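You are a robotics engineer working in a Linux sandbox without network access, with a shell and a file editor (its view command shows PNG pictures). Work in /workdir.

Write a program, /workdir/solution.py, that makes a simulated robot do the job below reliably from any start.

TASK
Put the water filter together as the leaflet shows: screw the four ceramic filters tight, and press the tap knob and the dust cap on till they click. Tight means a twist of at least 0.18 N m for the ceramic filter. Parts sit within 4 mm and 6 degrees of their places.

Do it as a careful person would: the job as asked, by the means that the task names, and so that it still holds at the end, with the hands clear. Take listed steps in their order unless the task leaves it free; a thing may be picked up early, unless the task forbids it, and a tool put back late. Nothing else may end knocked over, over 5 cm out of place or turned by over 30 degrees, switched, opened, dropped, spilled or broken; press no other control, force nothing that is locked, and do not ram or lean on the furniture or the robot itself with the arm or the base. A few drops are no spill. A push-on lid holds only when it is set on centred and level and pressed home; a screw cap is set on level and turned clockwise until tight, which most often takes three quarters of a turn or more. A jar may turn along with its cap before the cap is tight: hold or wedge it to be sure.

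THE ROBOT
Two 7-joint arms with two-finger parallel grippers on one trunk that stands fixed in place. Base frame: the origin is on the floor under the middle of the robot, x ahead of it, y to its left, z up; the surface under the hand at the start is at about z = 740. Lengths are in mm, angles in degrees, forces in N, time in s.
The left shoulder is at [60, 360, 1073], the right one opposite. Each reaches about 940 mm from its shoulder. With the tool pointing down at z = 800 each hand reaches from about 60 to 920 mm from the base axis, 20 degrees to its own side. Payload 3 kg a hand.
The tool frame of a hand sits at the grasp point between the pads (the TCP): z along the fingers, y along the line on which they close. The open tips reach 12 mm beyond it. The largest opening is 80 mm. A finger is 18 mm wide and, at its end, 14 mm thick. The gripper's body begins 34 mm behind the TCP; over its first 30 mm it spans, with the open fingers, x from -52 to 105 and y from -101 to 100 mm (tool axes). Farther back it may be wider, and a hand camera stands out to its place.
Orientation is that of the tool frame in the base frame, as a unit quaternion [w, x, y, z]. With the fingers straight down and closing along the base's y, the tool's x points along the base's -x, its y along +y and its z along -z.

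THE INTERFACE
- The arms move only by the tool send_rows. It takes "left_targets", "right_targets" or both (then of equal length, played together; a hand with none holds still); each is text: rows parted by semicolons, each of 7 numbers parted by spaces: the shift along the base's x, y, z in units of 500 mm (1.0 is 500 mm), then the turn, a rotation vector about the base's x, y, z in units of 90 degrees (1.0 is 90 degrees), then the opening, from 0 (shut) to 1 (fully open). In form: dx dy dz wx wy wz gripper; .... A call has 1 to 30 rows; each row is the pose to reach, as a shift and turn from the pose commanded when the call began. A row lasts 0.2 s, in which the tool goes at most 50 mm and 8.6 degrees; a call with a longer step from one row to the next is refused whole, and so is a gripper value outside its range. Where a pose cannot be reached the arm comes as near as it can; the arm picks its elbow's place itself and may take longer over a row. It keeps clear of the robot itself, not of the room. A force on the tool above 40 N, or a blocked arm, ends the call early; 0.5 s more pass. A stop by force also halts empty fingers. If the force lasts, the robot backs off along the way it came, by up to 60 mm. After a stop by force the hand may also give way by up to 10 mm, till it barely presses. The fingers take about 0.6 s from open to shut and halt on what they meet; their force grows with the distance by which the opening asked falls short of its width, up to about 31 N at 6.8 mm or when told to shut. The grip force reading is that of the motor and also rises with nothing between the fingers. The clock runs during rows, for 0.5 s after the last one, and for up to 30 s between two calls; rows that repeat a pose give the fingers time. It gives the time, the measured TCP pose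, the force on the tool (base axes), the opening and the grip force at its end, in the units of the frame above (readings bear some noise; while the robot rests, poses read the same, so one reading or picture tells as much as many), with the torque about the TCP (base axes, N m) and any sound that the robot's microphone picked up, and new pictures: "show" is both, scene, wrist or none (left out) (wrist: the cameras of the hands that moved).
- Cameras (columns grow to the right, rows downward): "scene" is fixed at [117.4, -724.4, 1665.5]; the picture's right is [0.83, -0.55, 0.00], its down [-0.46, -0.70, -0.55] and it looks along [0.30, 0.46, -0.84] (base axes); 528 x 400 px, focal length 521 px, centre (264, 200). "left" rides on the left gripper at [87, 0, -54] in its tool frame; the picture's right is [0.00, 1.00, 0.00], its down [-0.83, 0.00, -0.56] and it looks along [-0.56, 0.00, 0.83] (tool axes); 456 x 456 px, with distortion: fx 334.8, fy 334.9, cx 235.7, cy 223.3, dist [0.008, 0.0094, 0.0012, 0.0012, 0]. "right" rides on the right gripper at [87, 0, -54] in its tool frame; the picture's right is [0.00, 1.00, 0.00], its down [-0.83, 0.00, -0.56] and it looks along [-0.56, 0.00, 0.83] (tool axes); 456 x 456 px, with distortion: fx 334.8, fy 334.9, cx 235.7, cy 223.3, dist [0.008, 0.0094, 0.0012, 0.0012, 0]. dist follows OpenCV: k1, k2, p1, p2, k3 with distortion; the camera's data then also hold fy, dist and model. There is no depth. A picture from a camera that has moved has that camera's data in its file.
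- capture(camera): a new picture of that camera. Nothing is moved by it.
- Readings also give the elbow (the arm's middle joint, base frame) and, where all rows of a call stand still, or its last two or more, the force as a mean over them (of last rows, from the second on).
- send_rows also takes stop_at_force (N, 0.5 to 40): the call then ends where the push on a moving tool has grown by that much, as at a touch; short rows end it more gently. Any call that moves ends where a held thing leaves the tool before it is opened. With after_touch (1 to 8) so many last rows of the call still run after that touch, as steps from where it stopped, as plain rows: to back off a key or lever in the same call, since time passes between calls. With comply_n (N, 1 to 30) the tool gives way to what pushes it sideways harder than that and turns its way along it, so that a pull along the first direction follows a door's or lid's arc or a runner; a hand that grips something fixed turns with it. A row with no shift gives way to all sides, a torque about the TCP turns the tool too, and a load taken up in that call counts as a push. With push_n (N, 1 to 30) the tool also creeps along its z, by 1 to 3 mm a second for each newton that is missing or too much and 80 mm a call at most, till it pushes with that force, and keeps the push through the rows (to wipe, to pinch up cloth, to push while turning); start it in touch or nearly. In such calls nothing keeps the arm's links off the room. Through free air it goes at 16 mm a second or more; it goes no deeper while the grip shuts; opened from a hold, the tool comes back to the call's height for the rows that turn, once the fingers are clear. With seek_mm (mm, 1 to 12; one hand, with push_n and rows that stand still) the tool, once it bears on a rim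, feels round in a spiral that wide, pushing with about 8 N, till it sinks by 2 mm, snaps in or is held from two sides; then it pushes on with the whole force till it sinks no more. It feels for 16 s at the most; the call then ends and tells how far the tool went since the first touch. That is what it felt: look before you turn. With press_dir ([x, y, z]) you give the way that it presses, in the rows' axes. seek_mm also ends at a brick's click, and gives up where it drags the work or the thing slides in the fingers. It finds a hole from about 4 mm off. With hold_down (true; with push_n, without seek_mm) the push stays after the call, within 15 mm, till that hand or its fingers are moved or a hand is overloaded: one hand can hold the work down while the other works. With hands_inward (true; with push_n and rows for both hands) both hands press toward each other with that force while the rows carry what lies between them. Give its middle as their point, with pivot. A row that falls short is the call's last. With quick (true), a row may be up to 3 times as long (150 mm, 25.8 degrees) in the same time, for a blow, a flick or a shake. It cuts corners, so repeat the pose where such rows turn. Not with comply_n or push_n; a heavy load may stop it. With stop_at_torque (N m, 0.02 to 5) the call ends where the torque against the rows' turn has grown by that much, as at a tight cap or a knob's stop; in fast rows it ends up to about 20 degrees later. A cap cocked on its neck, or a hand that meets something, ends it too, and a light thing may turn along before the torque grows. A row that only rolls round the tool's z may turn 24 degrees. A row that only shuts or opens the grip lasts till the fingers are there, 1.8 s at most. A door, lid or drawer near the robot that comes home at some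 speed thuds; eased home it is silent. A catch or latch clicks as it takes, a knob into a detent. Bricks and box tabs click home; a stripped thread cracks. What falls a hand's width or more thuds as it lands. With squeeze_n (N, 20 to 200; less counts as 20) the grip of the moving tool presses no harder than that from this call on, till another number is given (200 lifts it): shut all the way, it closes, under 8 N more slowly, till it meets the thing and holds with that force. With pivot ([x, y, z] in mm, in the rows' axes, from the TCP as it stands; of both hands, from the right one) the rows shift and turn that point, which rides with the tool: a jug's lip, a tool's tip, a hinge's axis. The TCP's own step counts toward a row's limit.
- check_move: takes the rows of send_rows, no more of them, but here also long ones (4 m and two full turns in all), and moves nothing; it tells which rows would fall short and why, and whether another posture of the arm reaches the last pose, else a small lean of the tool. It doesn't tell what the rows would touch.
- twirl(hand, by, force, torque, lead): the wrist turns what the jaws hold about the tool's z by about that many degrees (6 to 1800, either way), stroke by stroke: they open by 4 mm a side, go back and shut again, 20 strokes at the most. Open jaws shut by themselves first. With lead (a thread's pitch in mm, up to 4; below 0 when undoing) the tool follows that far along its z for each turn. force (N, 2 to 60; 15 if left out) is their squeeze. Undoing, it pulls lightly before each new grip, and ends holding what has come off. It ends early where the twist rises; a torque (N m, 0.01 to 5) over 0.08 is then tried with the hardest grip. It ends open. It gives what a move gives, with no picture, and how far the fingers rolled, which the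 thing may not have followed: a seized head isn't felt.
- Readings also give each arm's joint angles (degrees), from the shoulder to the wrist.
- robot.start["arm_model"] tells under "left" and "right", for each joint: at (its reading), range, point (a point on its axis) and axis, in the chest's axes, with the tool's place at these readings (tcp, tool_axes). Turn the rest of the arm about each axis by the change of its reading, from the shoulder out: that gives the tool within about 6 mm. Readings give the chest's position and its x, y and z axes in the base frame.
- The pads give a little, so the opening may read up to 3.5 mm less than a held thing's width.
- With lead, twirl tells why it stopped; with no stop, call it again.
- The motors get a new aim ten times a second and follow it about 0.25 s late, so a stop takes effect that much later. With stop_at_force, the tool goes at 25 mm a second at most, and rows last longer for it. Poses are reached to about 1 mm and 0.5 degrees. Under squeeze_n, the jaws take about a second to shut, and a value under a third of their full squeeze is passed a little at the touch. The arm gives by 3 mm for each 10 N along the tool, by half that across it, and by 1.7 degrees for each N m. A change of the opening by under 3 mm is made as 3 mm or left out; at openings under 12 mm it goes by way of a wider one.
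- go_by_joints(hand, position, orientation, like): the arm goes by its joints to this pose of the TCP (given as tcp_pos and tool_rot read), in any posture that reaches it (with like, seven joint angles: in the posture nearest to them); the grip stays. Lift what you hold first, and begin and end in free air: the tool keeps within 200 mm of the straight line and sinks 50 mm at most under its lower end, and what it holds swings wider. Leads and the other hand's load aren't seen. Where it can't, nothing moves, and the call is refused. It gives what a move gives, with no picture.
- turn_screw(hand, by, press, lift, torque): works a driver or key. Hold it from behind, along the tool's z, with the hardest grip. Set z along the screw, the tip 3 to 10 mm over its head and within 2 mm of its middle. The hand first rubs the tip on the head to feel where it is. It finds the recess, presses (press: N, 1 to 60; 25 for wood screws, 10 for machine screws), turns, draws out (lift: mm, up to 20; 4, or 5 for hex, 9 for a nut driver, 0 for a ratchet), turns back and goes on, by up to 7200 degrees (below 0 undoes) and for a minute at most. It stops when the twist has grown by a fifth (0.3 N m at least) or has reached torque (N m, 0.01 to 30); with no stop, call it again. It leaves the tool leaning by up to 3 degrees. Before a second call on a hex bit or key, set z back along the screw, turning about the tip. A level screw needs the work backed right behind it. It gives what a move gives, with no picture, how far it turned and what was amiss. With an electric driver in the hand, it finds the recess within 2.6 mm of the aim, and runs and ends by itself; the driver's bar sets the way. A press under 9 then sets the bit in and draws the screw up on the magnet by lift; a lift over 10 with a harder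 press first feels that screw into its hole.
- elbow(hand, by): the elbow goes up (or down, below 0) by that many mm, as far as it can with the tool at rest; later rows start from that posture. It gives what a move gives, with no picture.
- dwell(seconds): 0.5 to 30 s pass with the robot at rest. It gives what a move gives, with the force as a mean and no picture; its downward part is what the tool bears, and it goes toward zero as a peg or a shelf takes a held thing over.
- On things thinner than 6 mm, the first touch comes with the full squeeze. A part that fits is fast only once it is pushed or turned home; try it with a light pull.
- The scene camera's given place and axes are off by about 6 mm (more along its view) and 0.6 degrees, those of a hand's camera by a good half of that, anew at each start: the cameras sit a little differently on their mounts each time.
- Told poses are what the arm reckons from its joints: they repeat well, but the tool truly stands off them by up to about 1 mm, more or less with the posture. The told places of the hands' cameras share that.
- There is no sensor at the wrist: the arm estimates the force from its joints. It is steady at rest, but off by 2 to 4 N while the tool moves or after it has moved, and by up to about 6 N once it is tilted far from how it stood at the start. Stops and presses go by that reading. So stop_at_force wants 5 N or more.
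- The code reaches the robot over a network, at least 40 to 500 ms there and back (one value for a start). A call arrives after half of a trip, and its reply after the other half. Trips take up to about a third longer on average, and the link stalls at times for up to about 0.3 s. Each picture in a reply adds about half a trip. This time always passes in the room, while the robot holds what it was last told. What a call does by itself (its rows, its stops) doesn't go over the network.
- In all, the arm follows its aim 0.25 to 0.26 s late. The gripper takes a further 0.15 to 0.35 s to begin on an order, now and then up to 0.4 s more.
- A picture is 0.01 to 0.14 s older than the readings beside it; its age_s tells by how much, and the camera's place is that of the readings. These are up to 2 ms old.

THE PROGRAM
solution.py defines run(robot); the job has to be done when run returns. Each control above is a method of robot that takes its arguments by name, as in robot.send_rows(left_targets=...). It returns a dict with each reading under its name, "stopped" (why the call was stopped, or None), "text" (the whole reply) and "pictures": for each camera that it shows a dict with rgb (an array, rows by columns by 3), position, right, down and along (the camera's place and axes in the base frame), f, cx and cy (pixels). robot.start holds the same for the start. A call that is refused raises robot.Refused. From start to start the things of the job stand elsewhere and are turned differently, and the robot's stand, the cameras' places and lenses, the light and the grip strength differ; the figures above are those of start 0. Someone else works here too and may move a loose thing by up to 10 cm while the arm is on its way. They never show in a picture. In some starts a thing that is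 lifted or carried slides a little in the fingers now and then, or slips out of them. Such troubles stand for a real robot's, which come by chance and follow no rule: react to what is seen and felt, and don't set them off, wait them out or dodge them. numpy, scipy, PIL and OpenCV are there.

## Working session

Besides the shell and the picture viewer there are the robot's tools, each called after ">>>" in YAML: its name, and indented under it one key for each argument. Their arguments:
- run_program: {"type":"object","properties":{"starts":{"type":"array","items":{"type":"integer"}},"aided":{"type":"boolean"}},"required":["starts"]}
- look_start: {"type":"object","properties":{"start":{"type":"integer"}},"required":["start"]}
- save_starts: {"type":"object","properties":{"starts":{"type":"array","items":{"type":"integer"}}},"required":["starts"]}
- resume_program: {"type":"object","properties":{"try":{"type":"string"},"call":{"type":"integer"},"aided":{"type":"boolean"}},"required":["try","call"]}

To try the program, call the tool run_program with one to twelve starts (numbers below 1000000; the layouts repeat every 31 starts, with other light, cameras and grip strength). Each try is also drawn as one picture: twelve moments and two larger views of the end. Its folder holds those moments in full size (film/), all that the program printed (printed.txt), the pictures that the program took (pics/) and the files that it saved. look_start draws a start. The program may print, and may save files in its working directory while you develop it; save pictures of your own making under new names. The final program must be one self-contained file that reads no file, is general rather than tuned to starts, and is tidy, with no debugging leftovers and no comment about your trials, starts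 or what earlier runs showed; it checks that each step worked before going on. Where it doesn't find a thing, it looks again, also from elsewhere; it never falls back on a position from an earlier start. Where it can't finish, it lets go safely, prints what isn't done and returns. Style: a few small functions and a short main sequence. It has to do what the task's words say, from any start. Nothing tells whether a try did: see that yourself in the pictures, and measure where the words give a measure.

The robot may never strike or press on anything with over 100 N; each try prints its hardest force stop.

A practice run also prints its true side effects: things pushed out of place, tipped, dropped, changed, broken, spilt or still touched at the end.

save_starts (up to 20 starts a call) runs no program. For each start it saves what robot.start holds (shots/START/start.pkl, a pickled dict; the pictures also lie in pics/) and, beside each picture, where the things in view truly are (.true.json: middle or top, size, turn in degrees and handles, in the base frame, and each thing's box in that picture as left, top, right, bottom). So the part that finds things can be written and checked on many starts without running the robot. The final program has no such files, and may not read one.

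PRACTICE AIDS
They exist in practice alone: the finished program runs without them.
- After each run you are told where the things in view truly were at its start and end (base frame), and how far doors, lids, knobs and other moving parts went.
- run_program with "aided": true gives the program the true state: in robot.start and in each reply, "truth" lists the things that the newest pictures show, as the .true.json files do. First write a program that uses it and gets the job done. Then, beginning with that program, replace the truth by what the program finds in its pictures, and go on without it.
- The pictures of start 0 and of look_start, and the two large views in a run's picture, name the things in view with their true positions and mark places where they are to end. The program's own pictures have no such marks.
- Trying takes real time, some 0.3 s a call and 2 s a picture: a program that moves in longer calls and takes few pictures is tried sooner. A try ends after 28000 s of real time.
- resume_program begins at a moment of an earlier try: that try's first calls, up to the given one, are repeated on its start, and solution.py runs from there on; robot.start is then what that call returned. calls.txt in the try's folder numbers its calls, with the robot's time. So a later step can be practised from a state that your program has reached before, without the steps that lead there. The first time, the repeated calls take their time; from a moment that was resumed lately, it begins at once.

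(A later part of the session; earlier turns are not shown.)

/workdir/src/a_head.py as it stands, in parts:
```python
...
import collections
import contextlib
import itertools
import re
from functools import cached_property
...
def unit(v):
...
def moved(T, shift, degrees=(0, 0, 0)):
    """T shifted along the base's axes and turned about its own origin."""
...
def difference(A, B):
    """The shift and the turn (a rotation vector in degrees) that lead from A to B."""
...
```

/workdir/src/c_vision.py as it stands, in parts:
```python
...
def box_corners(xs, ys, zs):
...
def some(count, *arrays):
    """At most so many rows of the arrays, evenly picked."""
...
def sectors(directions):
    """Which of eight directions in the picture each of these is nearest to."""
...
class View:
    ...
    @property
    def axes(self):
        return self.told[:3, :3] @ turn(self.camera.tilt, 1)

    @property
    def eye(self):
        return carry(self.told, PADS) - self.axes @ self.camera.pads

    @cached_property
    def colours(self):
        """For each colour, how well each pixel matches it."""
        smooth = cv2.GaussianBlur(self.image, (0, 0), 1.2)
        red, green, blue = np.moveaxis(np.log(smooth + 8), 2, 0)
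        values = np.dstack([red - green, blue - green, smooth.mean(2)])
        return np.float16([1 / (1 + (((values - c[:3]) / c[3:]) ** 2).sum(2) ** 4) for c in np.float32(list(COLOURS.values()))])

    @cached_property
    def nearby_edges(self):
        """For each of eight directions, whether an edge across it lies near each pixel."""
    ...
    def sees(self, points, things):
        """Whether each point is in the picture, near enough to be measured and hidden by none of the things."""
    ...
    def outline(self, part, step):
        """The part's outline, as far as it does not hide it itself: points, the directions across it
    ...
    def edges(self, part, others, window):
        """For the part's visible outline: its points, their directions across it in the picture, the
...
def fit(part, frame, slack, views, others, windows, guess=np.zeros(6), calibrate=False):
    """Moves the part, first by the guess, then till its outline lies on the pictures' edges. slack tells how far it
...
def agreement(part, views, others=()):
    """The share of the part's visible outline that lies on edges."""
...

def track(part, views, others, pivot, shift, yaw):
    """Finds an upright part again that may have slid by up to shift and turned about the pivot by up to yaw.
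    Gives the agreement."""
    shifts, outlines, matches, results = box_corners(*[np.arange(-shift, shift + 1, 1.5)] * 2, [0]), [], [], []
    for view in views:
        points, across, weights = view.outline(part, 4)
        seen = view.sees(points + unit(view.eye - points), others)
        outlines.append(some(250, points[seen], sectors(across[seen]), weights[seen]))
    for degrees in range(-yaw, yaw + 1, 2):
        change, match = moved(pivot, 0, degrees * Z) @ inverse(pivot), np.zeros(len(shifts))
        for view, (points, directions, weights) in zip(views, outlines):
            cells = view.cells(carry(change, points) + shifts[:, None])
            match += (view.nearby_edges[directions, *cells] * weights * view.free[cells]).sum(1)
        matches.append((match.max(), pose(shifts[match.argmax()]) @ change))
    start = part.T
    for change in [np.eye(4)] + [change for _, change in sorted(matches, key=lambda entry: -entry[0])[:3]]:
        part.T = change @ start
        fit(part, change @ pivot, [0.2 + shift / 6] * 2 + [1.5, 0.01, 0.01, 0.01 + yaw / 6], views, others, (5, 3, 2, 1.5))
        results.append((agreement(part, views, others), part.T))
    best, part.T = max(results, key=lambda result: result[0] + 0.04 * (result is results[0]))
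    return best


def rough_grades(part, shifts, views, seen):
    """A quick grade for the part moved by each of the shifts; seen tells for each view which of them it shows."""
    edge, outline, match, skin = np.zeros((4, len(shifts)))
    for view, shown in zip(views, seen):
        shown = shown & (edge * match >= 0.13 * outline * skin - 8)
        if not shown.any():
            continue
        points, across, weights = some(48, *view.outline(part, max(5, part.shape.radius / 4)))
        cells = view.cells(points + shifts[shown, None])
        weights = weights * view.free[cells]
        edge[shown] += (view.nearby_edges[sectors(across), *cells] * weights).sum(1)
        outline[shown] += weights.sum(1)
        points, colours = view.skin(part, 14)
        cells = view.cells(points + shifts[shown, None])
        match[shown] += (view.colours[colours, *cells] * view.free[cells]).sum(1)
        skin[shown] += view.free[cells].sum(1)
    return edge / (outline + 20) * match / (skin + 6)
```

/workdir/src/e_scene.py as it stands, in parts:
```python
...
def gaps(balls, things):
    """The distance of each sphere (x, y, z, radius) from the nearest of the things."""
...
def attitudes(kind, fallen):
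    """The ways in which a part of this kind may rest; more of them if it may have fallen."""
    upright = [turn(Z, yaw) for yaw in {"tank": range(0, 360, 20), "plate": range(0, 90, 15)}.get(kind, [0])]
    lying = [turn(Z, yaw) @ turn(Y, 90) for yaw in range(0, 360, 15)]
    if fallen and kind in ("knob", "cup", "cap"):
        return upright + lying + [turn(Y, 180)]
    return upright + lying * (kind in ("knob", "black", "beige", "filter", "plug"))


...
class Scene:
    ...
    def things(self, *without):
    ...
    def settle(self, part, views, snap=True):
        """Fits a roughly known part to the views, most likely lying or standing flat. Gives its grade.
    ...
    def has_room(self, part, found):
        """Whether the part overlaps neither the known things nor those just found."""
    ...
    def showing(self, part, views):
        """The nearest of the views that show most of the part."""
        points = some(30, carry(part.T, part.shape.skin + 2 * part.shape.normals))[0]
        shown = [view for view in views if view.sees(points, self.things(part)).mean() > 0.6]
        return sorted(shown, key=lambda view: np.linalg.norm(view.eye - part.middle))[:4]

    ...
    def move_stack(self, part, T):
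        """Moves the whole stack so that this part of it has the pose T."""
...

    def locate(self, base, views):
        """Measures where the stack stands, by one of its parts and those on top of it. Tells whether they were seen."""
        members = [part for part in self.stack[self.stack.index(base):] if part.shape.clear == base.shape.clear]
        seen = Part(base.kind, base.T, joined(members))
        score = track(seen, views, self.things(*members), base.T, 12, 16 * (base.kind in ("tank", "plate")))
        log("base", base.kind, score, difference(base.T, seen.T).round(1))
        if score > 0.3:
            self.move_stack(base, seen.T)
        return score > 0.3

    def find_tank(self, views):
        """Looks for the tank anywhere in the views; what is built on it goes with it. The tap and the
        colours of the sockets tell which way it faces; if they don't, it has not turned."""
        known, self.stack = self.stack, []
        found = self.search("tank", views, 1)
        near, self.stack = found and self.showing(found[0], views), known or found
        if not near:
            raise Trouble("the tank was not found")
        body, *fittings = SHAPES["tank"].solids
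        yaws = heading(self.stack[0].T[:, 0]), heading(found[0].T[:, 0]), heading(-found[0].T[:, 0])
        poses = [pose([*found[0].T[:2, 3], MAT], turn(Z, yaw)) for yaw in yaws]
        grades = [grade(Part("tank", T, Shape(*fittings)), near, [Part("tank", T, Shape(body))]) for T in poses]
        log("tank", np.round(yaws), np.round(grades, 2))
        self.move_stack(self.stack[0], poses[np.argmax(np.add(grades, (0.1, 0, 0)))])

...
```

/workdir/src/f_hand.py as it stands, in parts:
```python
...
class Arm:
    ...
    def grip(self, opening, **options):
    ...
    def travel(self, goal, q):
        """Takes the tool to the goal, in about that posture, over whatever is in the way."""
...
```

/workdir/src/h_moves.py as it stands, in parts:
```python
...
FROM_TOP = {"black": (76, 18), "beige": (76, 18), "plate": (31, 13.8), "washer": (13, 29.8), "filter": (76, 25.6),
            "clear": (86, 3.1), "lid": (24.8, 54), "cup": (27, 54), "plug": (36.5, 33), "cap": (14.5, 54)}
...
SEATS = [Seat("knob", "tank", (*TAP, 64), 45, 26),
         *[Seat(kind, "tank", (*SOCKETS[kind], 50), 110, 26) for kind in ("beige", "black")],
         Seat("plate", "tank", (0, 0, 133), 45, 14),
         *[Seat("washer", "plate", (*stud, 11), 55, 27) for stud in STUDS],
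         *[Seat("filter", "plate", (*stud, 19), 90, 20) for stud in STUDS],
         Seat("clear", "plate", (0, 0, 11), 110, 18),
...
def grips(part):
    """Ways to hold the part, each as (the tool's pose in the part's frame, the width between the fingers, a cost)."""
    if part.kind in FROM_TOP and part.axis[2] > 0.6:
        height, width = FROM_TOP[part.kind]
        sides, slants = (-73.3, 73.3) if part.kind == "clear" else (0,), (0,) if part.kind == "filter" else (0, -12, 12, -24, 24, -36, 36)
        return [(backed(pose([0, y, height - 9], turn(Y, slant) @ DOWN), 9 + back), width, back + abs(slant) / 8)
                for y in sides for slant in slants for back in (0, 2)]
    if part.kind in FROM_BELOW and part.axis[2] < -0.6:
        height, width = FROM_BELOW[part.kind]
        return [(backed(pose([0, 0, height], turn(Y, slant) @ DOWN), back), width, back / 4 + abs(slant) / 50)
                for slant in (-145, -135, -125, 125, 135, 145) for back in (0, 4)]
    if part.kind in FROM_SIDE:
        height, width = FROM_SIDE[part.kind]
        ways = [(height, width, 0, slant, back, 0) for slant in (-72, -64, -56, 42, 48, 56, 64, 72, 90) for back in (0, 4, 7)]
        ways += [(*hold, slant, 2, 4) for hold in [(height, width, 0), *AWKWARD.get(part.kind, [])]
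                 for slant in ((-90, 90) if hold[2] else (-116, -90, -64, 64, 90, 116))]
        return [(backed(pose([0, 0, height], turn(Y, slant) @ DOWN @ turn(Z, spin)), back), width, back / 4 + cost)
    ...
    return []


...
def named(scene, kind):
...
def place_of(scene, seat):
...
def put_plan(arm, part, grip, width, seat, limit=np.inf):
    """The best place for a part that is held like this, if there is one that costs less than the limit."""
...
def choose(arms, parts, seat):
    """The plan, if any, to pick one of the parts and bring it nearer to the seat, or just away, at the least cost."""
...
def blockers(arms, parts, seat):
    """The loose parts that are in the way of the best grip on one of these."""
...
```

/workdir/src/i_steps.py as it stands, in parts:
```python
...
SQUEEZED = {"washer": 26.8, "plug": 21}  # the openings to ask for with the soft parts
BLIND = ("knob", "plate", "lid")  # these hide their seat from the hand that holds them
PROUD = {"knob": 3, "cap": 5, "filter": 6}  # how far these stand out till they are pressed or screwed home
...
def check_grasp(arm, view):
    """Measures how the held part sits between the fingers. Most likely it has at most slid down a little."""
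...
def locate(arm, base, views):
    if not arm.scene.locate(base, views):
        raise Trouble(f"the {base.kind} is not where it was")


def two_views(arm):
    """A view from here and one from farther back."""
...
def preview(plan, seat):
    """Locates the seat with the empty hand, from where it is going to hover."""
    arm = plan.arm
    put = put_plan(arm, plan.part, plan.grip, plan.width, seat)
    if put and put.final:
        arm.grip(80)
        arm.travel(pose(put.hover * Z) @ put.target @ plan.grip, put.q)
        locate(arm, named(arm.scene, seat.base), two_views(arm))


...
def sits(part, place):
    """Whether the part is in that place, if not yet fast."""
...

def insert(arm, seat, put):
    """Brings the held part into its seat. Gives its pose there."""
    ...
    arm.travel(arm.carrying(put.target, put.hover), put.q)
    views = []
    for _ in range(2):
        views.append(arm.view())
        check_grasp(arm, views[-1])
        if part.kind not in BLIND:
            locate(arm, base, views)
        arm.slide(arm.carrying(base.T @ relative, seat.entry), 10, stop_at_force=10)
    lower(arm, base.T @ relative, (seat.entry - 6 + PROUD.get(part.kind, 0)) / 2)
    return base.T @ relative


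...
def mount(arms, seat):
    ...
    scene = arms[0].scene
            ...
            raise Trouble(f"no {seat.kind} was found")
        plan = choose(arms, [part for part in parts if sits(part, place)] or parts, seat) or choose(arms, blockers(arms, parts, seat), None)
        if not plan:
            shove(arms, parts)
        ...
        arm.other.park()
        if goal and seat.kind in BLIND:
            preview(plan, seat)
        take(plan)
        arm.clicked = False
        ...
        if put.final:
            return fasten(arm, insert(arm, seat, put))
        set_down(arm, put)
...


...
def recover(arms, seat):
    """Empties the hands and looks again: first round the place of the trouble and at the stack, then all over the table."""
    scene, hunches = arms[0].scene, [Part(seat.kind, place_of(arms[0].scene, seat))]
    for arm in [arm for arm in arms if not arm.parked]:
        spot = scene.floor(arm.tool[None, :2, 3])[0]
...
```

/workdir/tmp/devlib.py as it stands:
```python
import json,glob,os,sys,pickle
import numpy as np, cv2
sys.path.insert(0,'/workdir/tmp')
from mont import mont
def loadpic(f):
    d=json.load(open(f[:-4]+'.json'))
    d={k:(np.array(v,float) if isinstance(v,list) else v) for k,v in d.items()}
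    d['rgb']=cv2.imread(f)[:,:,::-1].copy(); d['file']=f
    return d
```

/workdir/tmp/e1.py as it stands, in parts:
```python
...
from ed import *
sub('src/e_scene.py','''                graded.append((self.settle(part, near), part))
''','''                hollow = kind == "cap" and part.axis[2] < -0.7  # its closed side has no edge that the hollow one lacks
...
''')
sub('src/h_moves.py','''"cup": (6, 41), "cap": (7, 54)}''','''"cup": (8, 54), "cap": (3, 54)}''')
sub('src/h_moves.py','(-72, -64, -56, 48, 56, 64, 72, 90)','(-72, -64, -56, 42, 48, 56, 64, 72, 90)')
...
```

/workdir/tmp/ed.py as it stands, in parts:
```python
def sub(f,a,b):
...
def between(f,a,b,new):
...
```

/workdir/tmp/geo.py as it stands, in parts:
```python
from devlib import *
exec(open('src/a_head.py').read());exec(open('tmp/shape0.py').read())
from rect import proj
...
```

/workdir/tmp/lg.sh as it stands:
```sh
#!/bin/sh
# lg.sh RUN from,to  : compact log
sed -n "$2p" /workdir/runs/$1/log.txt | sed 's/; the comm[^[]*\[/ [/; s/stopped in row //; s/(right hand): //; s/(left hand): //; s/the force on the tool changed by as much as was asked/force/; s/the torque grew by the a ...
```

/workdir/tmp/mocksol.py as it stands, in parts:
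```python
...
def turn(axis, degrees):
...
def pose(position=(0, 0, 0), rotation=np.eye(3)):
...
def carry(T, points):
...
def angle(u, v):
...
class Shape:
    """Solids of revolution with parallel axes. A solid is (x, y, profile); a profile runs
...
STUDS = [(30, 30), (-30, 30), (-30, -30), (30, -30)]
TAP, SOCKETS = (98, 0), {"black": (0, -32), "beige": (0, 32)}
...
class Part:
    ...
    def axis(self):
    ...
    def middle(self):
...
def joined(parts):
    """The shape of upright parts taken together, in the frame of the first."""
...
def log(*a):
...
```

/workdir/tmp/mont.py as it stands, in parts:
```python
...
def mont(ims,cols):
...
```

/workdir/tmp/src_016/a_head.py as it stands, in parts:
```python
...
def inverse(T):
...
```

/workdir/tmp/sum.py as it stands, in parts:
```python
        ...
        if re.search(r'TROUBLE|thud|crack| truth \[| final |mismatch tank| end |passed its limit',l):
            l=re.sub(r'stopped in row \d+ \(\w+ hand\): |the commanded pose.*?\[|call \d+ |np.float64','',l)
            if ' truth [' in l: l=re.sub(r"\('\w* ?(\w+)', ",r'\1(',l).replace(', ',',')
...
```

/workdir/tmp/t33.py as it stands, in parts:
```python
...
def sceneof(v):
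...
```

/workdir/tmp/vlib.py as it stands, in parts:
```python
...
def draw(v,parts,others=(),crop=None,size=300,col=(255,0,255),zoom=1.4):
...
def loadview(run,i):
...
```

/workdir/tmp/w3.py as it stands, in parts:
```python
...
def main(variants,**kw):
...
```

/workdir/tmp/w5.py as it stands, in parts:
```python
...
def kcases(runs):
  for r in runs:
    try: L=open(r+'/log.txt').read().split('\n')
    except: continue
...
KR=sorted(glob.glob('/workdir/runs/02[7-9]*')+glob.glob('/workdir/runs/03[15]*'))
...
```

View /workdir/tmp/a.png

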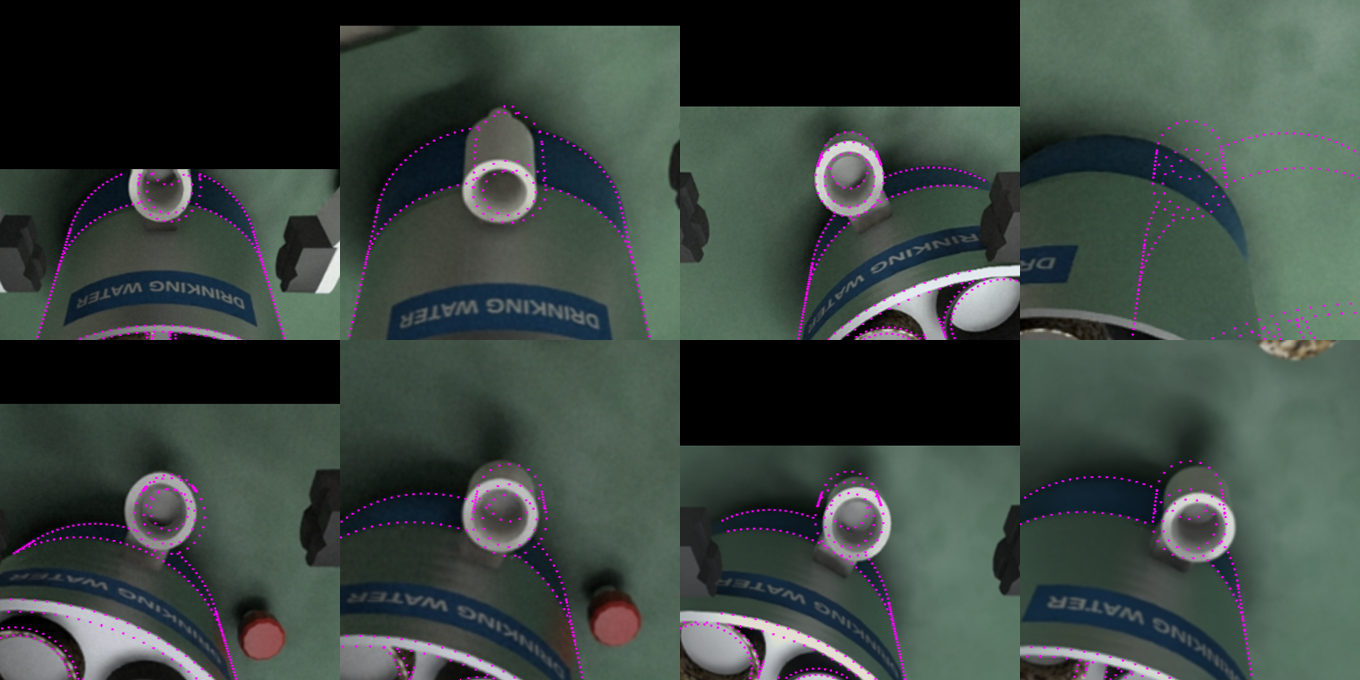

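```bash
cd /workdir/tmp; export OMP_NUM_THREADS=1; cat > w6.py <<'E'
from w5 import *
ims=[]
for run,a,b,sc in kcases(KR):
    V=[loadview(run,i) for i in (a,b)];s=sceneof(V[0]);base=s.stack[0];oth=s.things(base)
    if 'mount' in V[0].d: continue
    seen=Part('tank',base.T);sc=track(seen,V,oth,base.T,12,16)
    body,*fit_=seen.shape.solids;B=Part('tank',seen.T,Shape(body))
    out=[]
    for sh,shift,yaw in ((Shape(*fit_),0,6),(Shape(fit_[0]),0,6),(Shape(fit_[0]),4.5,0)):
        p=Part('tank',seen.T,sh);s0=agreement(p,V,oth+[B]);s1=track(p,V,oth+[B],seen.T,shift,yaw)
        out.append('%.2f>%.2f %s'%(s0,s1,((carry(p.T,(*TAP,84))-carry(seen.T,(*TAP,84)))@seen.T[:3,:3]).round(1)))
    print(run[-6:],a,'%.2f'%sc,[round(agreement(seen,[v],oth),2) for v in V],*out,flush=True)
    ims.append(draw(V[1],[p],size=220,crop=Part('cap',p.T@pose((*TAP,65))),zoom=1.1))
cv2.imwrite('/workdir/tmp/a.png',mont(ims,6))
E
python w6.py | sed 's/np.float64//g'
```

```text
art101 20 0.50 [(0.45), (0.54)] 0.50>0.55 [ 0.  -0.1  0.6] 0.45>0.53 [-0.  -0.1  0.8] 0.45>0.56 [-0.2 -0.1  0.7]
art101 30 0.42 [(0.36), (0.47)] 0.50>0.50 [ 0.  0. -0.] 0.50>0.48 [-0.   0.2  0.3] 0.50>0.47 [-0.2  0.1  0.2]
art105 20 0.69 [(0.71), (0.64)] 0.51>0.52 [0.  0.1 0.1] 0.48>0.48 [0.  0.1 0.1] 0.48>0.49 [0.4 0.3 0.1]
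art105 27 0.64 [(0.61), (0.66)] 0.59>0.60 [ 0.  -0.  -0.2] 0.56>0.55 [-0.  -0.   0.2] 0.56>0.53 [-0.1 -0.   0.1]
art111 20 0.63 [(0.63), (0.61)] 0.32>0.56 [-0.1  3.9  0.7] 0.19>0.55 [-0.1  3.8  0.1] 0.19>0.47 [-1.   3.9 -0.6]
art114 20 0.69 [(0.67), (0.68)] 0.58>0.58 [ 0.  -0.1  0. ] 0.58>0.58 [ 0.  -0.1  0. ] 0.58>0.58 [ 0.1 -0.1  0. ]
tart93 24 0.39 [(0.33), (0.41)] 0.26>0.27 [ 0.  -0.3  0. ] 0.24>0.25 [ 0.  -0.3  0. ] 0.24>0.28 [-0.1 -0.3 -0.1]
art127 20 0.68 [(0.63), (0.71)] 0.63>0.65 [ 0.1 -0.  -0.1] 0.59>0.60 [-0.   0.   0.3] 0.59>0.59 [-0.1  0.   0.3]
art128 20 0.68 [(0.64), (0.7)] 0.52>0.50 [-0.  -0.2  0.4] 0.56>0.50 [-0.  -0.2  0.4] 0.56>0.49 [-0.1 -0.1  0.3]
art129 20 0.63 [(0.63), (0.63)] 0.56>0.58 [-0.  -0.1  0.4] 0.56>0.56 [-0.  -0.   0.5] 0.56>0.52 [-0.2  0.   0.4]
art129 28 0.53 [(0.5), (0.55)] 0.56>0.58 [-0.  -0.   0.5] 0.48>0.46 [-0.  -0.   0.5] 0.48>0.41 [-0.1 -0.   0.5]
art130 20 0.67 [(0.66), (0.67)] 0.53>0.52 [-0.  -0.1  0.3] 0.53>0.51 [-0.  -0.1  0.2] 0.53>0.49 [-0.1 -0.   0.1]
art135 24 0.63 [(0.58), (0.65)] 0.39>0.39 [0. 0. 0.] 0.36>0.36 [0. 0. 0.] 0.36>0.36 [ 0.1 -0.  -0. ]
art137 28 0.40 [(0.37), (0.42)] 0.35>0.50 [ 0.   0.1 -0.8] 0.35>0.50 [ 0.   0.1 -0.9] 0.35>0.56 [ 4.1 -0.9 -0.6]
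art159 20 0.63 [(0.59), (0.66)] 0.51>0.49 [ 0.  -0.2  0.5] 0.53>0.44 [-0.  -0.2  0.6] 0.53>0.43 [-0.1 -0.2  0.5]
art169 24 0.56 [(0.44), (0.65)] 0.50>0.54 [ 0.  -0.3  0.2] 0.46>0.50 [ 0.  -0.3  0.2] 0.46>0.51 [-0.  -0.3  0.1]
art170 24 0.70 [(0.65), (0.74)] 0.62>0.63 [ 0.  -0.   0.1] 0.59>0.58 [-0.  -0.   0.3] 0.59>0.55 [-0.1 -0.   0.2]
art170 37 0.64 [(0.67), (0.61)] 0.69>0.68 [-0.  -0.  -0.2] 0.51>0.51 [-0.  -0.   0.2] 0.51>0.47 [-0.1 -0.   0.1]
art171 20 0.36 [(0.63), (0.06)] 0.41>0.41 [ 0.   0.  -0.1] 0.33>0.33 [ 0.   0.  -0.1] 0.33>0.34 [ 0.  0. -0.]
art171 33 0.59 [(0.58), (0.59)] 0.41>0.65 [-0.1  3.7  0.3] 0.26>0.59 [-0.1  3.7  0.2] 0.26>0.57 [-0.2  3.6  0. ]
art172 20 0.56 [(0.51), (0.6)] 0.56>0.56 [ 0.  -0.   0.1] 0.48>0.49 [ 0.   0.  -0.1] 0.48>0.49 [ 0.  0. -0.]
art175 20 0.55 [(0.53), (0.56)] 0.36>0.60 [-0.1 -3.3  0.4] 0.19>0.52 [-0.1 -3.5 -0. ] 0.19>0.50 [-0.4 -3.5 -0.4]
```

```bash
cd /workdir/tmp; export OMP_NUM_THREADS=1; cat > w7.py <<'E'
from w5 import *
B={'knob':'tank','plate':'tank','lid':'clear'}
res=collections.defaultdict(list)
for r in KR[-23:]:
    L=open(r+'/log.txt').read().split('\n');fin=False;n=0
    for l in L:
        if ' put ' in l: fin='True' in l;n=0
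        if (m:=re.match(r'v(\d+) +\d+ grasp (knob|plate|lid)',l)) and fin and n<1:
            n+=1
            try: v=loadview(r.split('/')[-1],int(m[1]));s=sceneof(v)
            except Exception as e: continue
            v.covers=[v.held];base=named(s,B[m[2]]);o=s.things(base)
            p=Part(base.kind,base.T);sc=track(p,[v],o,base.T,3,0)
            res[m[2]].append('%s:%.2f/%.2f/%d'%(r[-3:],agreement(base,[v],o),sc,v.edges(base,o,1.5)[3].sum()))
for k in res: print(k,*res[k])
E
python w7.py
```

```text
knob t67:0.56/0.70/481 t68:0.59/0.71/335 t49:0.33/0.72/329 t49:0.35/0.70/337 t49:0.20/0.68/337 t50:0.46/0.63/77 t50:0.30/0.68/419 t60:0.44/0.68/205 t92:0.28/0.56/272 101:0.39/0.40/282 105:0.65/0.65/490 111:0.65/0.64/338 114:0.49/0.57/198 t93:0.17/0.38/83 127:0.65/0.66/438 128:0.56/0.66/312 129:0.50/0.52/451 130:0.67/0.68/341 135:0.45/0.49/126 137:0.51/0.66/187 159:0.53/0.52/317 169:0.40/0.44/188 170:0.07/0.07/455 170:0.55/0.57/433 171:0.07/0.07/446 171:0.30/0.68/439 172:0.48/0.53/450 175:0.47/0.53/439
plate t67:0.00/0.00/0 t67:0.54/0.56/119 t68:0.00/0.00/0 t68:0.49/0.49/151 t50:0.00/0.00/0 t50:0.33/0.38/111 t60:0.00/0.00/0 t60:0.45/0.46/103 t92:0.00/0.00/0 t92:0.46/0.47/92 101:0.06/0.11/7 101:0.40/0.46/91 105:0.15/0.35/2 105:0.46/0.48/120 111:0.00/0.00/0 111:0.24/0.29/50 114:0.00/0.00/0 114:0.35/0.52/133 t93:0.00/0.00/0 t93:0.35/0.56/56 127:0.05/0.22/5 127:0.43/0.51/130 129:0.00/0.00/0 129:0.08/0.49/39 130:0.06/0.14/6 130:0.27/0.43/43 135:0.02/0.09/4 135:0.00/0.18/8 135:0.35/0.50/119 137:0.00/0.00/0 137:0.25/0.25/31 159:0.33/0.34/7 159:0.24/0.44/19 169:0.00/0.00/0 169:0.46/0.50/105 170:0.00/0.00/0 170:0.31/0.39/91 172:0.00/0.00/0 172:0.35/0.37/112 175:0.00/0.00/0 175:0.36/0.47/119
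lid t50:0.00/0.00/0 t50:0.00/0.00/0 t60:0.00/0.00/0 t60:0.40/0.45/168 t92:0.00/0.00/0 t92:0.66/0.67/153 101:0.00/0.00/0 101:0.41/0.47/51 105:0.00/0.00/0 105:0.00/0.00/0 111:0.00/0.00/0 111:0.57/0.59/88 114:0.00/0.00/0 114:0.00/0.00/0 t93:0.00/0.00/0 t93:0.00/0.00/0 t93:0.74/0.79/110 127:0.00/0.00/0 127:0.45/0.68/172 129:0.00/0.00/0 129:0.00/0.00/0 130:0.00/0.00/0 130:0.00/0.00/0 135:0.00/0.00/0 135:0.00/0.00/0 137:0.00/0.00/0 137:0.00/0.00/0 159:0.00/0.00/0 159:0.00/0.00/0 170:0.00/0.00/0 170:0.00/0.00/0 172:0.00/0.00/0 172:0.00/0.00/0 175:0.00/0.00/0 175:0.00/0.00/0
```

```bash
cd /workdir; export OMP_NUM_THREADS=1 OPENBLAS_NUM_THREADS=1; cat tmp/ed.py; python - <<'E'
import sys;sys.path.insert(0,'/workdir/tmp')
from ed import *
s=open('src/c_vision.py').read()
a=s.index('def track(');b=s.index('def rough_grades')
s=s[:a]+'''def track(part, views, others, pivot, shift, yaw):
    """Finds an upright part again that may have slid by up to shift and turned about the pivot by up to yaw.
    Gives the agreement."""
    shifts, yaws = box_corners(*[np.arange(-shift, shift + 1, 1.5)] * 2, [0]), np.arange(-yaw, yaw + 1, 2 if shift else 1)
    turns, matches = [moved(pivot, 0, degrees * Z) @ inverse(pivot) for degrees in yaws], np.zeros((len(yaws), len(shifts)))
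    for view in views:
        points, across, weights = view.outline(part, 4)
        seen = view.sees(points + unit(view.eye - points), others)
        points, directions, weights = some(250, points[seen], sectors(across[seen]), weights[seen])
        for change, match in zip(turns, matches):
            cells = view.cells(carry(change, points) + shifts[:, None])
            match += (view.nearby_edges[directions, *cells] * weights * view.free[cells]).sum(1)
    start, changes, results = part.T, [np.eye(4)], []
    for _ in range(4):
        i, j = np.unravel_index(matches.argmax(), matches.shape)
        changes.append(pose(shifts[j]) @ turns[i])
        matches[np.ix_(np.abs(yaws - yaws[i]) < 2 + 9 * shift, np.linalg.norm(shifts - shifts[j], axis=1) < 2)] = 0
    for change in changes:
        part.T = change @ start
        fit(part, change @ pivot, [0.2 + shift / 6] * 2 + [1.5, 0.01, 0.01, 0.01 + yaw / 6], views, others, (5, 3, 2, 1.5))
        results.append((agreement(part, views, others), part.T))
    best, part.T = max(results, key=lambda result: result[0] + 0.02 * (result is results[0]))
    return best


'''+s[b:]
open('src/c_vision.py','w').write(s)
sub('src/c_vision.py','''    @cached_property
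    def colours(self):''','''    def evened(self):
        """The same view with most of its light and shade taken out."""
        view = copy.copy(self)
        view.image = self.image * (110 / (self.image.mean(2, keepdims=True) + 10)) ** 0.7
        vars(view).pop("nearby_edges", None)
        return view

    @cached_property
    def colours(self):''')
sub('src/a_head.py','import contextlib\n','import contextlib\nimport copy\n')
s=open('src/e_scene.py').read()
a=s.index('    def locate(');b=s.index('    def find_tank')
s=s[:a]+'''    def locate(self, base, views):
        """Measures where the stack stands, by one of its parts and those on top of it, the loose-fitting washers apart.
        A round body leaves its turn to the fittings on it. Tells whether the part was seen."""
        members = [part for part in self.stack[self.stack.index(base):] if part.shape.clear == base.shape.clear and part.kind != "washer"]
        if members == [base] and base.kind == "plate":
            views = [view.evened() for view in views]  # the shading of the bare threads would mislead
        seen, others, keyed = Part(base.kind, base.T, joined(members)), self.things(*members), base.kind in ("tank", "plate")
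        score = track(seen, views, others, base.T, 12, 16 * keyed)
        log("base", base.kind, score, difference(base.T, seen.T).round(1))
        if score < 0.3:
            return False
        if keyed:
            body, *fittings = seen.shape.solids
            body, seen = Part(base.kind, seen.T, Shape(body)), Part(base.kind, seen.T, Shape(*fittings))
            track(seen, views, others + [body], seen.T, 0, 6)
            log("turn", difference(body.T, seen.T).round(1))
            seen.T = pose(body.T[:3, 3], seen.T[:3, :3])
        self.move_stack(base, seen.T)
        return True

'''+s[b:]
open('src/e_scene.py','w').write(s)
E
cat > tmp/w8.py <<'E'
import w3
from w3 import *
def variant(V,s,base,members,stage=True):
    lg=[];s.locate.__func__.__globals__['log']=lambda *a:lg.append(a)
    T0=base.T;ok=s.locate(base,V);T=base.T;s.move_stack(base,T0)
    return lg[0][2],T
w3.variant=variant
if __name__=='__main__':
    o=main([{}])
    np.set_printoptions(linewidth=200,suppress=True)
    for r,k,a,A in o:
        if (r[-3:],a) in (('159',77),('169',81),('159',57)) or np.hypot(*A[0,1:3])>1.5 or A[0,0]<.4: print(r,k,a,A[0].round(2))
E
cd tmp; time python w8.py
```

```text
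def sub(f,a,b):
    f='/workdir/'+f;s=open(f).read();assert s.count(a)==1,(f,a,s.count(a));open(f,'w').write(s.replace(a,b))
def between(f,a,b,new):
    f='/workdir/'+f;s=open(f).read();i=s.index(a);j=s.index(b,i) if b else len(s);open(f,'w').write(s[:i]+new+s[j:])
washer 61 {} score 0.54 min 0.38 mean [ 0.11 -0.16 -0.78  0.  ] sd [0.57 0.55 0.65 0.46] worst [1.6 1.6 1.8 1.8]
filter 44 {} score 0.61 min 0.32 mean [ 0.12 -0.21 -0.48 -0.07] sd [0.52 0.48 0.6  0.33] worst [1.1 1.1 1.2 1.9]
029_start101 filter 95 [ 0.32  0.56  0.   -1.25  0.39]
029_start93 washer 67 [ 0.57 -1.06  1.44 -1.78 -0.34]
031_start137 washer 63 [ 0.39 -0.56  0.19 -1.11 -0.69]
035_start159 washer 57 [ 0.38 -0.24  0.65 -2.29  0.37]
035_start159 washer 77 [ 0.48  0.55 -0.47  0.01 -0.25]
031_start127 filter 98 [ 0.55  1.82 -0.5   0.23 -0.41]
031_start129 washer 82 [ 0.5  -1.4  -1.14 -1.02  0.08]
035_start169 washer 81 [ 0.63  0.35  0.01 -0.73 -0.32]
035_start170 washer 70 [ 0.59  1.2  -1.04 -0.45 -0.68]
035_start175 washer 55 [ 0.63  1.32  0.98 -0.76 -0.68]
real	1m26.445s
user	2m44.734s
sys	0m3.711s
```

```bash
cd /workdir; export OMP_NUM_THREADS=1 OPENBLAS_NUM_THREADS=1; python - <<'E'
import sys;sys.path.insert(0,'/workdir/tmp')
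from ed import *
between('src/e_scene.py','        """Measures where the stack stands','        seen, others, keyed','''        """Measures where the stack stands, by one of its parts and those on top of it; the fittings on a round
        body tell its turn. Tells whether the part was seen."""
        members = [part for part in self.stack[self.stack.index(base):] if part.shape.clear == base.shape.clear]
        if base.kind == "plate" and len(members) <= len(STUDS):  # the washers' play and the bare threads' shading would mislead
            members, views = [base], [view.evened() for view in views]
''')
sub('src/i_steps.py','''BLIND = ("knob", "plate", "lid")  # these hide their seat from the hand that holds them''','''HIDING = ("knob", "plate", "lid")  # these hide their seat from the hand that holds them; the knob alone leaves the stack in view''')
sub('src/i_steps.py','''    if not arm.scene.locate(base, views):
''','''    if not arm.scene.locate(base, views) or agreement(base, views[-1:], arm.scene.things(base)) < 0.13:
''')
sub('src/i_steps.py','''    """Locates the seat with the empty hand, from where it is going to hover."""
    arm = plan.arm
    put = put_plan(arm, plan.part, plan.grip, plan.width, seat)
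    if put and put.final:
        arm.grip(80)
        arm.travel(pose(put.hover * Z) @ put.target @ plan.grip, put.q)
        locate(arm, named(arm.scene, seat.base), two_views(arm))
''','''    """Locates the seat with the empty hand, from where it is going to hover. Gives these views."""
    arm = plan.arm
    put = put_plan(arm, plan.part, plan.grip, plan.width, seat)
    if not (put and put.final):
        return []
    arm.grip(80)
    arm.travel(pose(put.hover * Z) @ put.target @ plan.grip, put.q)
    locate(arm, named(arm.scene, seat.base), views := two_views(arm))
    return views
''')
sub('src/i_steps.py','def insert(arm, seat, put):','def insert(arm, seat, put, views):')
sub('src/i_steps.py','''    views = []
    for _ in range(2):
        views.append(arm.view())
        check_grasp(arm, views[-1])
        if part.kind not in BLIND:''','''    for _ in range(2):
        views.append(arm.view())
        check_grasp(arm, views[-1])
        if part.kind not in HIDING[1:]:''')
sub('src/i_steps.py','(seat.entry - 6 + PROUD.get(part.kind, 0)) / 2)','min(seat.entry - 6, 15) / 2 + PROUD.get(part.kind, 0) / 2)')
sub('src/i_steps.py','''        if goal and seat.kind in BLIND:
            preview(plan, seat)
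''','''        views = preview(plan, seat) if goal and seat.kind in HIDING else []
''')
sub('src/i_steps.py','insert(arm, seat, put))','insert(arm, seat, put, views))')
sub('src/i_steps.py','''    scene, hunches = arms[0].scene, [Part(seat.kind, place_of(arms[0].scene, seat))]
''','''    scene, place = arms[0].scene, place_of(arms[0].scene, seat)
    perched = [moved(place, seat.entry / 2 * Z, turn(Z, yaw) @ (25, 0, 0)) for yaw in range(0, 360, 60)]
    hunches = [Part(seat.kind, T) for T in [place] + perched]
''')
E
cat > tmp/w9.py <<'E'
from w1 import *
for run,idx in (('035_start169',range(85,89)),('035_start159',range(81,85)),('035_start169',range(94,98))):
    V=[loadview(run,i) for i in idx];s=sceneof(V[-1]);s.mishaps=1;seat=SEATS[6]
    s.locate(named(s,'plate'),V);place=place_of(s,seat)
    s.loose=[p for p in s.loose if np.linalg.norm(p.middle-place[:3,3])>60]
    perched=[moved(place, seat.entry / 2 * Z, turn(Z, yaw) @ (25, 0, 0)) for yaw in range(0, 360, 60)]
    print(run,[(t['centre'],t['tilt']) for t in V[-1].d['truth'] if 'washer' in t['name'] and t['centre'][2]>899])
    for T in [place]+perched:
        p=Part('washer',T);t0=time.time();sc=s.settle(p,s.showing(p,V));print('  %.2f'%sc,p.middle.round(),round(angle(p.axis,Z)),s.has_room(p,[]),'%.1fs'%(time.time()-t0))
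E
cd tmp; python w9.py
```

```text
Traceback (most recent call last):
  File "/workdir/tmp/w9.py", line 4, in <module>
    s.locate(named(s,'plate'),V);place=place_of(s,seat)
    ~~~~~~~~^^^^^^^^^^^^^^^^^^^^
  File "/workdir/src/e_scene.py", line 224, in locate
    log("base", base.kind, score, difference(base.T, seen.T).round(1))
    ^^^
NameError: name 'log' is not defined
```

```bash
cd /workdir/tmp; export OMP_NUM_THREADS=1 OPENBLAS_NUM_THREADS=1; echo "log=lambda *a:None" >> vlib.py; python w9.py; python mv.py 340 4 035_start169:-85,-86,-87,-88
```

```text
035_start169 [([460.0, 38.0, 912.0], 56)]Traceback (most recent call last):
  File "/workdir/tmp/w9.py", line 9, in <module>
    p=Part('washer',T);t0=time.time();sc=s.settle(p,s.showing(p,V));print('  %.2f'%sc,p.middle.round(),round(angle(p.axis,Z)),s.has_room(p,[]),'%.1fs'%(time.time()-t0))
                                         ~~~~~~~~^^^^^^^^^^^^^^^^^^
  File "/workdir/src/e_scene.py", line 162, in settle
    score = refine(part, views, others, pose(part.middle), flat, [4, 4, 0.4 if snap else 1, 0.1, 0.1, 8], wide, 8 if uneven else 3)
  File "/workdir/src/c_vision.py", line 221, in refine
    fit(part, frame, room, views, others, ((3, 2, 1.5, 1.5), (8, 5, 3, 2, 1.5))[attempt % 2], guess)
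    ~~~^^^^^^^^^^^^^^^^^^^^^^^^^^^^^^^^^^^^^^^^^^^^^^^^^^^^^^^^^^^^^^^^^^^^^^^^^^^^^^^^^^^^^^^^^^^^^
  File "/workdir/src/c_vision.py", line 172, in fit
    start, camera = inverse(frame) @ part.T, views[0].camera
                                             ~~~~~^^^
IndexError: list index out of range
```

```bash
cd /workdir/tmp; export OMP_NUM_THREADS=1 OPENBLAS_NUM_THREADS=1; python - <<'E'
from ed import *
sub('src/e_scene.py','''        points = some(30, carry(part.T, part.shape.skin + 2 * part.shape.normals))[0]
        shown = [view for view in views if view.sees(points, self.things(part)).mean() > 0.6]
''','''        points, others = some(30, carry(part.T, part.shape.skin + 2 * part.shape.normals))[0], self.things(part)
        bare = max(np.sum(gaps(np.insert(points, 3, 0, axis=1), others) > 0), 15)
        shown = [view for view in views if view.sees(points, others).sum() > 0.6 * bare]
''')
E
sed -i 's/sc=s.settle(p,s.showing(p,V));/n=s.showing(p,V);sc=s.settle(p,n) if n else 0;/' w9.py; python w9.py
```

```text
035_start169 [([460.0, 38.0, 912.0], 56)]
  0.27 [460.  41. 896.] 0 True 1.2s
  0.81 [459.  38. 911.] 56 True 1.0s
  0.81 [459.  38. 911.] 56 True 0.7s
  0.28 [461.  41. 896.] 0 True 0.9s
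  0.43 [459.  39. 912.] 53 True 2.4s
  0.38 [459.  38. 912.] 35 True 2.3s
  0.82 [459.  38. 911.] 56 True 1.0s
035_start159 [([460.0, -10.0, 912.0], 35)]
  0.41 [462. -11. 896.] 0 True 1.2s
  0.72 [461. -10. 911.] 34 True 0.3s
  0.72 [461. -10. 911.] 34 True 0.3s
  0.72 [460. -10. 911.] 34 True 0.8s
  0.74 [461. -10. 911.] 34 True 1.3s
  0.41 [462. -11. 896.] 0 True 1.0s
  0.73 [460. -10. 911.] 34 True 0.7s
035_start169 [([474.0, 27.0, 907.0], 90), ([468.0, 36.0, 907.0], 90)]
  0.06 [459.  44. 896.] 0 True 0.6s
  0.10 [458.  42. 909.] 31 True 0.3s
  0.14 [463.  44. 908.] 35 True 2.3s
  0.09 [459.  43. 912.] 30 True 0.4s
  0.12 [457.  42. 915.] 13 True 2.3s
  0.20 [461.  43. 917.] 60 True 2.2s
  0.21 [460.  42. 915.] 55 True 2.3s
```

View /workdir/tmp/a.png

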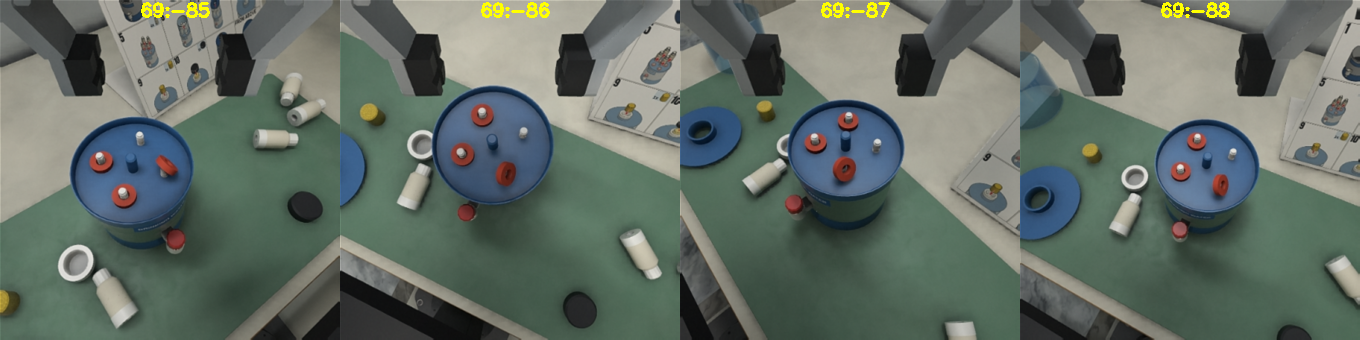

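```bash
cd /workdir/tmp; export OMP_NUM_THREADS=1 OPENBLAS_NUM_THREADS=1; python - <<'E'
from ed import *
sub('src/i_steps.py','''        plan = choose(arms, [part for part in parts if sits(part, place)] or parts, seat) or choose(arms, blockers(arms, parts, seat), None)
''','''        parts = [part for part in parts if np.linalg.norm(part.middle - Part(part.kind, place).middle) < 40] or parts
        plan = choose(arms, parts, seat) or choose(arms, blockers(arms, parts, seat), None)
''')
sub('src/h_moves.py','if part.kind in FROM_TOP and part.axis[2] > 0.6:','if part.kind in FROM_TOP and part.axis[2] > 0.6 or part.kind == "washer":')
sub('src/e_scene.py','''    return upright + lying * (kind in ("knob", "black", "beige", "filter", "plug"))''','''    return upright + lying * (kind in ("knob", "black", "beige", "filter", "plug") or fallen > 1 and kind == "washer")''')
E
grep -n "plan black" ../runs/035_start171/log.txt | head -3; n=$(grep -n "plan black" ../runs/035_start171/log.txt | head -1 | cut -d: -f1); ./lg.sh 035_start171 $n,$((n+12)) 200; cat slips.py; python slips.py | tail -40 | cut -c1-220
```

```text
74: 133 plan black [316.  42. 789.] 2.43 1.63 left 0.0 [ 27.  -8.  25. 154.   6.  34. -10.]
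84: 187 plan black [255. -23. 780.] 3.38 2.54 right 0.0 [ 23. -11.  39. 157.  14.  32. -47.]
94: 271 plan black [ 264. -120.  760.] 9.29 6.07 right 64.0 [  27.    5.   31.  150.  -21.   50. -195.]
 133 plan black [316.  42. 789.] 2.43 1.63 left 0.0 [ 27.  -8.  25. 154.   6.  34. -10.]
v49 134 look black 0.64 0.64 [ 0.6 -0.2  0.2  0.  -0.   0. ]
v50 135 look black 0.62 0.59 [-0.  -0.   0.5  0.   0.   0. ]
 135 gripped 17.4 18 [-0.8  0.  -0.3]
 135   REFUSED [23.0, 0.0, 28.0, 155.0, 0.0, 25.0, -6.0] -> 0 0 the black slipped
 135 TROUBLE the black slipped
 135   call 201 {} |  ['heard: thud'] [2.1, 0.1, 0.8] [316.1  42.1 870.2]
v51v52v53v54 138 base tank 0.62 [-1.   0.9  0.6 -0.  -0.   0.1]
v55v56v57v58v59v60v61v62v63v64 169 base tank 0.6 [ 0.9 -1.1 -0.9 -0.   0.   0.1]
 184 == ('black', 'tank', (0, -32, 50)) wall 576 call 235
 187 plan black [255. -23. 780.] 3.38 2.54 right 0.0 [ 23. -11.  39. 157.  14.  32. -47.]
v65 189 look black 0.24 0.3 [ 2.9  4.5  0.5  3.8 -3.   0. ]
 189 TROUBLE the black is not where it was
import glob,re,os
for d in sorted(glob.glob('runs/0[12]*')+glob.glob('runs/03*')):
    f=d+'/log.txt'
    if not os.path.exists(f): continue
    L=[re.sub(r'^(v\d+)*','',l).strip() for l in open(f)]
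    for i,l in enumerate(L):
        if 'TROUBLE' in l and ('slipped' in l or 'not in the hand' in l):
            pl=[x for x in L[:i] if ' plan ' in x]
            nx=[x for x in L[i:] if ' plan ' in x]
            prev=L[i-1]; pp=L[i-2].split()[1]
            m=re.search(r'REFUSED (\w+).*?(\[[^\]]*\]|0) the',prev)
            print(os.path.basename(d),l.split('TROUBLE')[1][:26],'|',pp,m and (m.group(1)[:4],m.group(2)),'|',pl and re.search(r'\[.*?\]',pl[-1]).group(0),'->',nx and re.search(r'plan (.*?\])',nx[0]).group(1))
```

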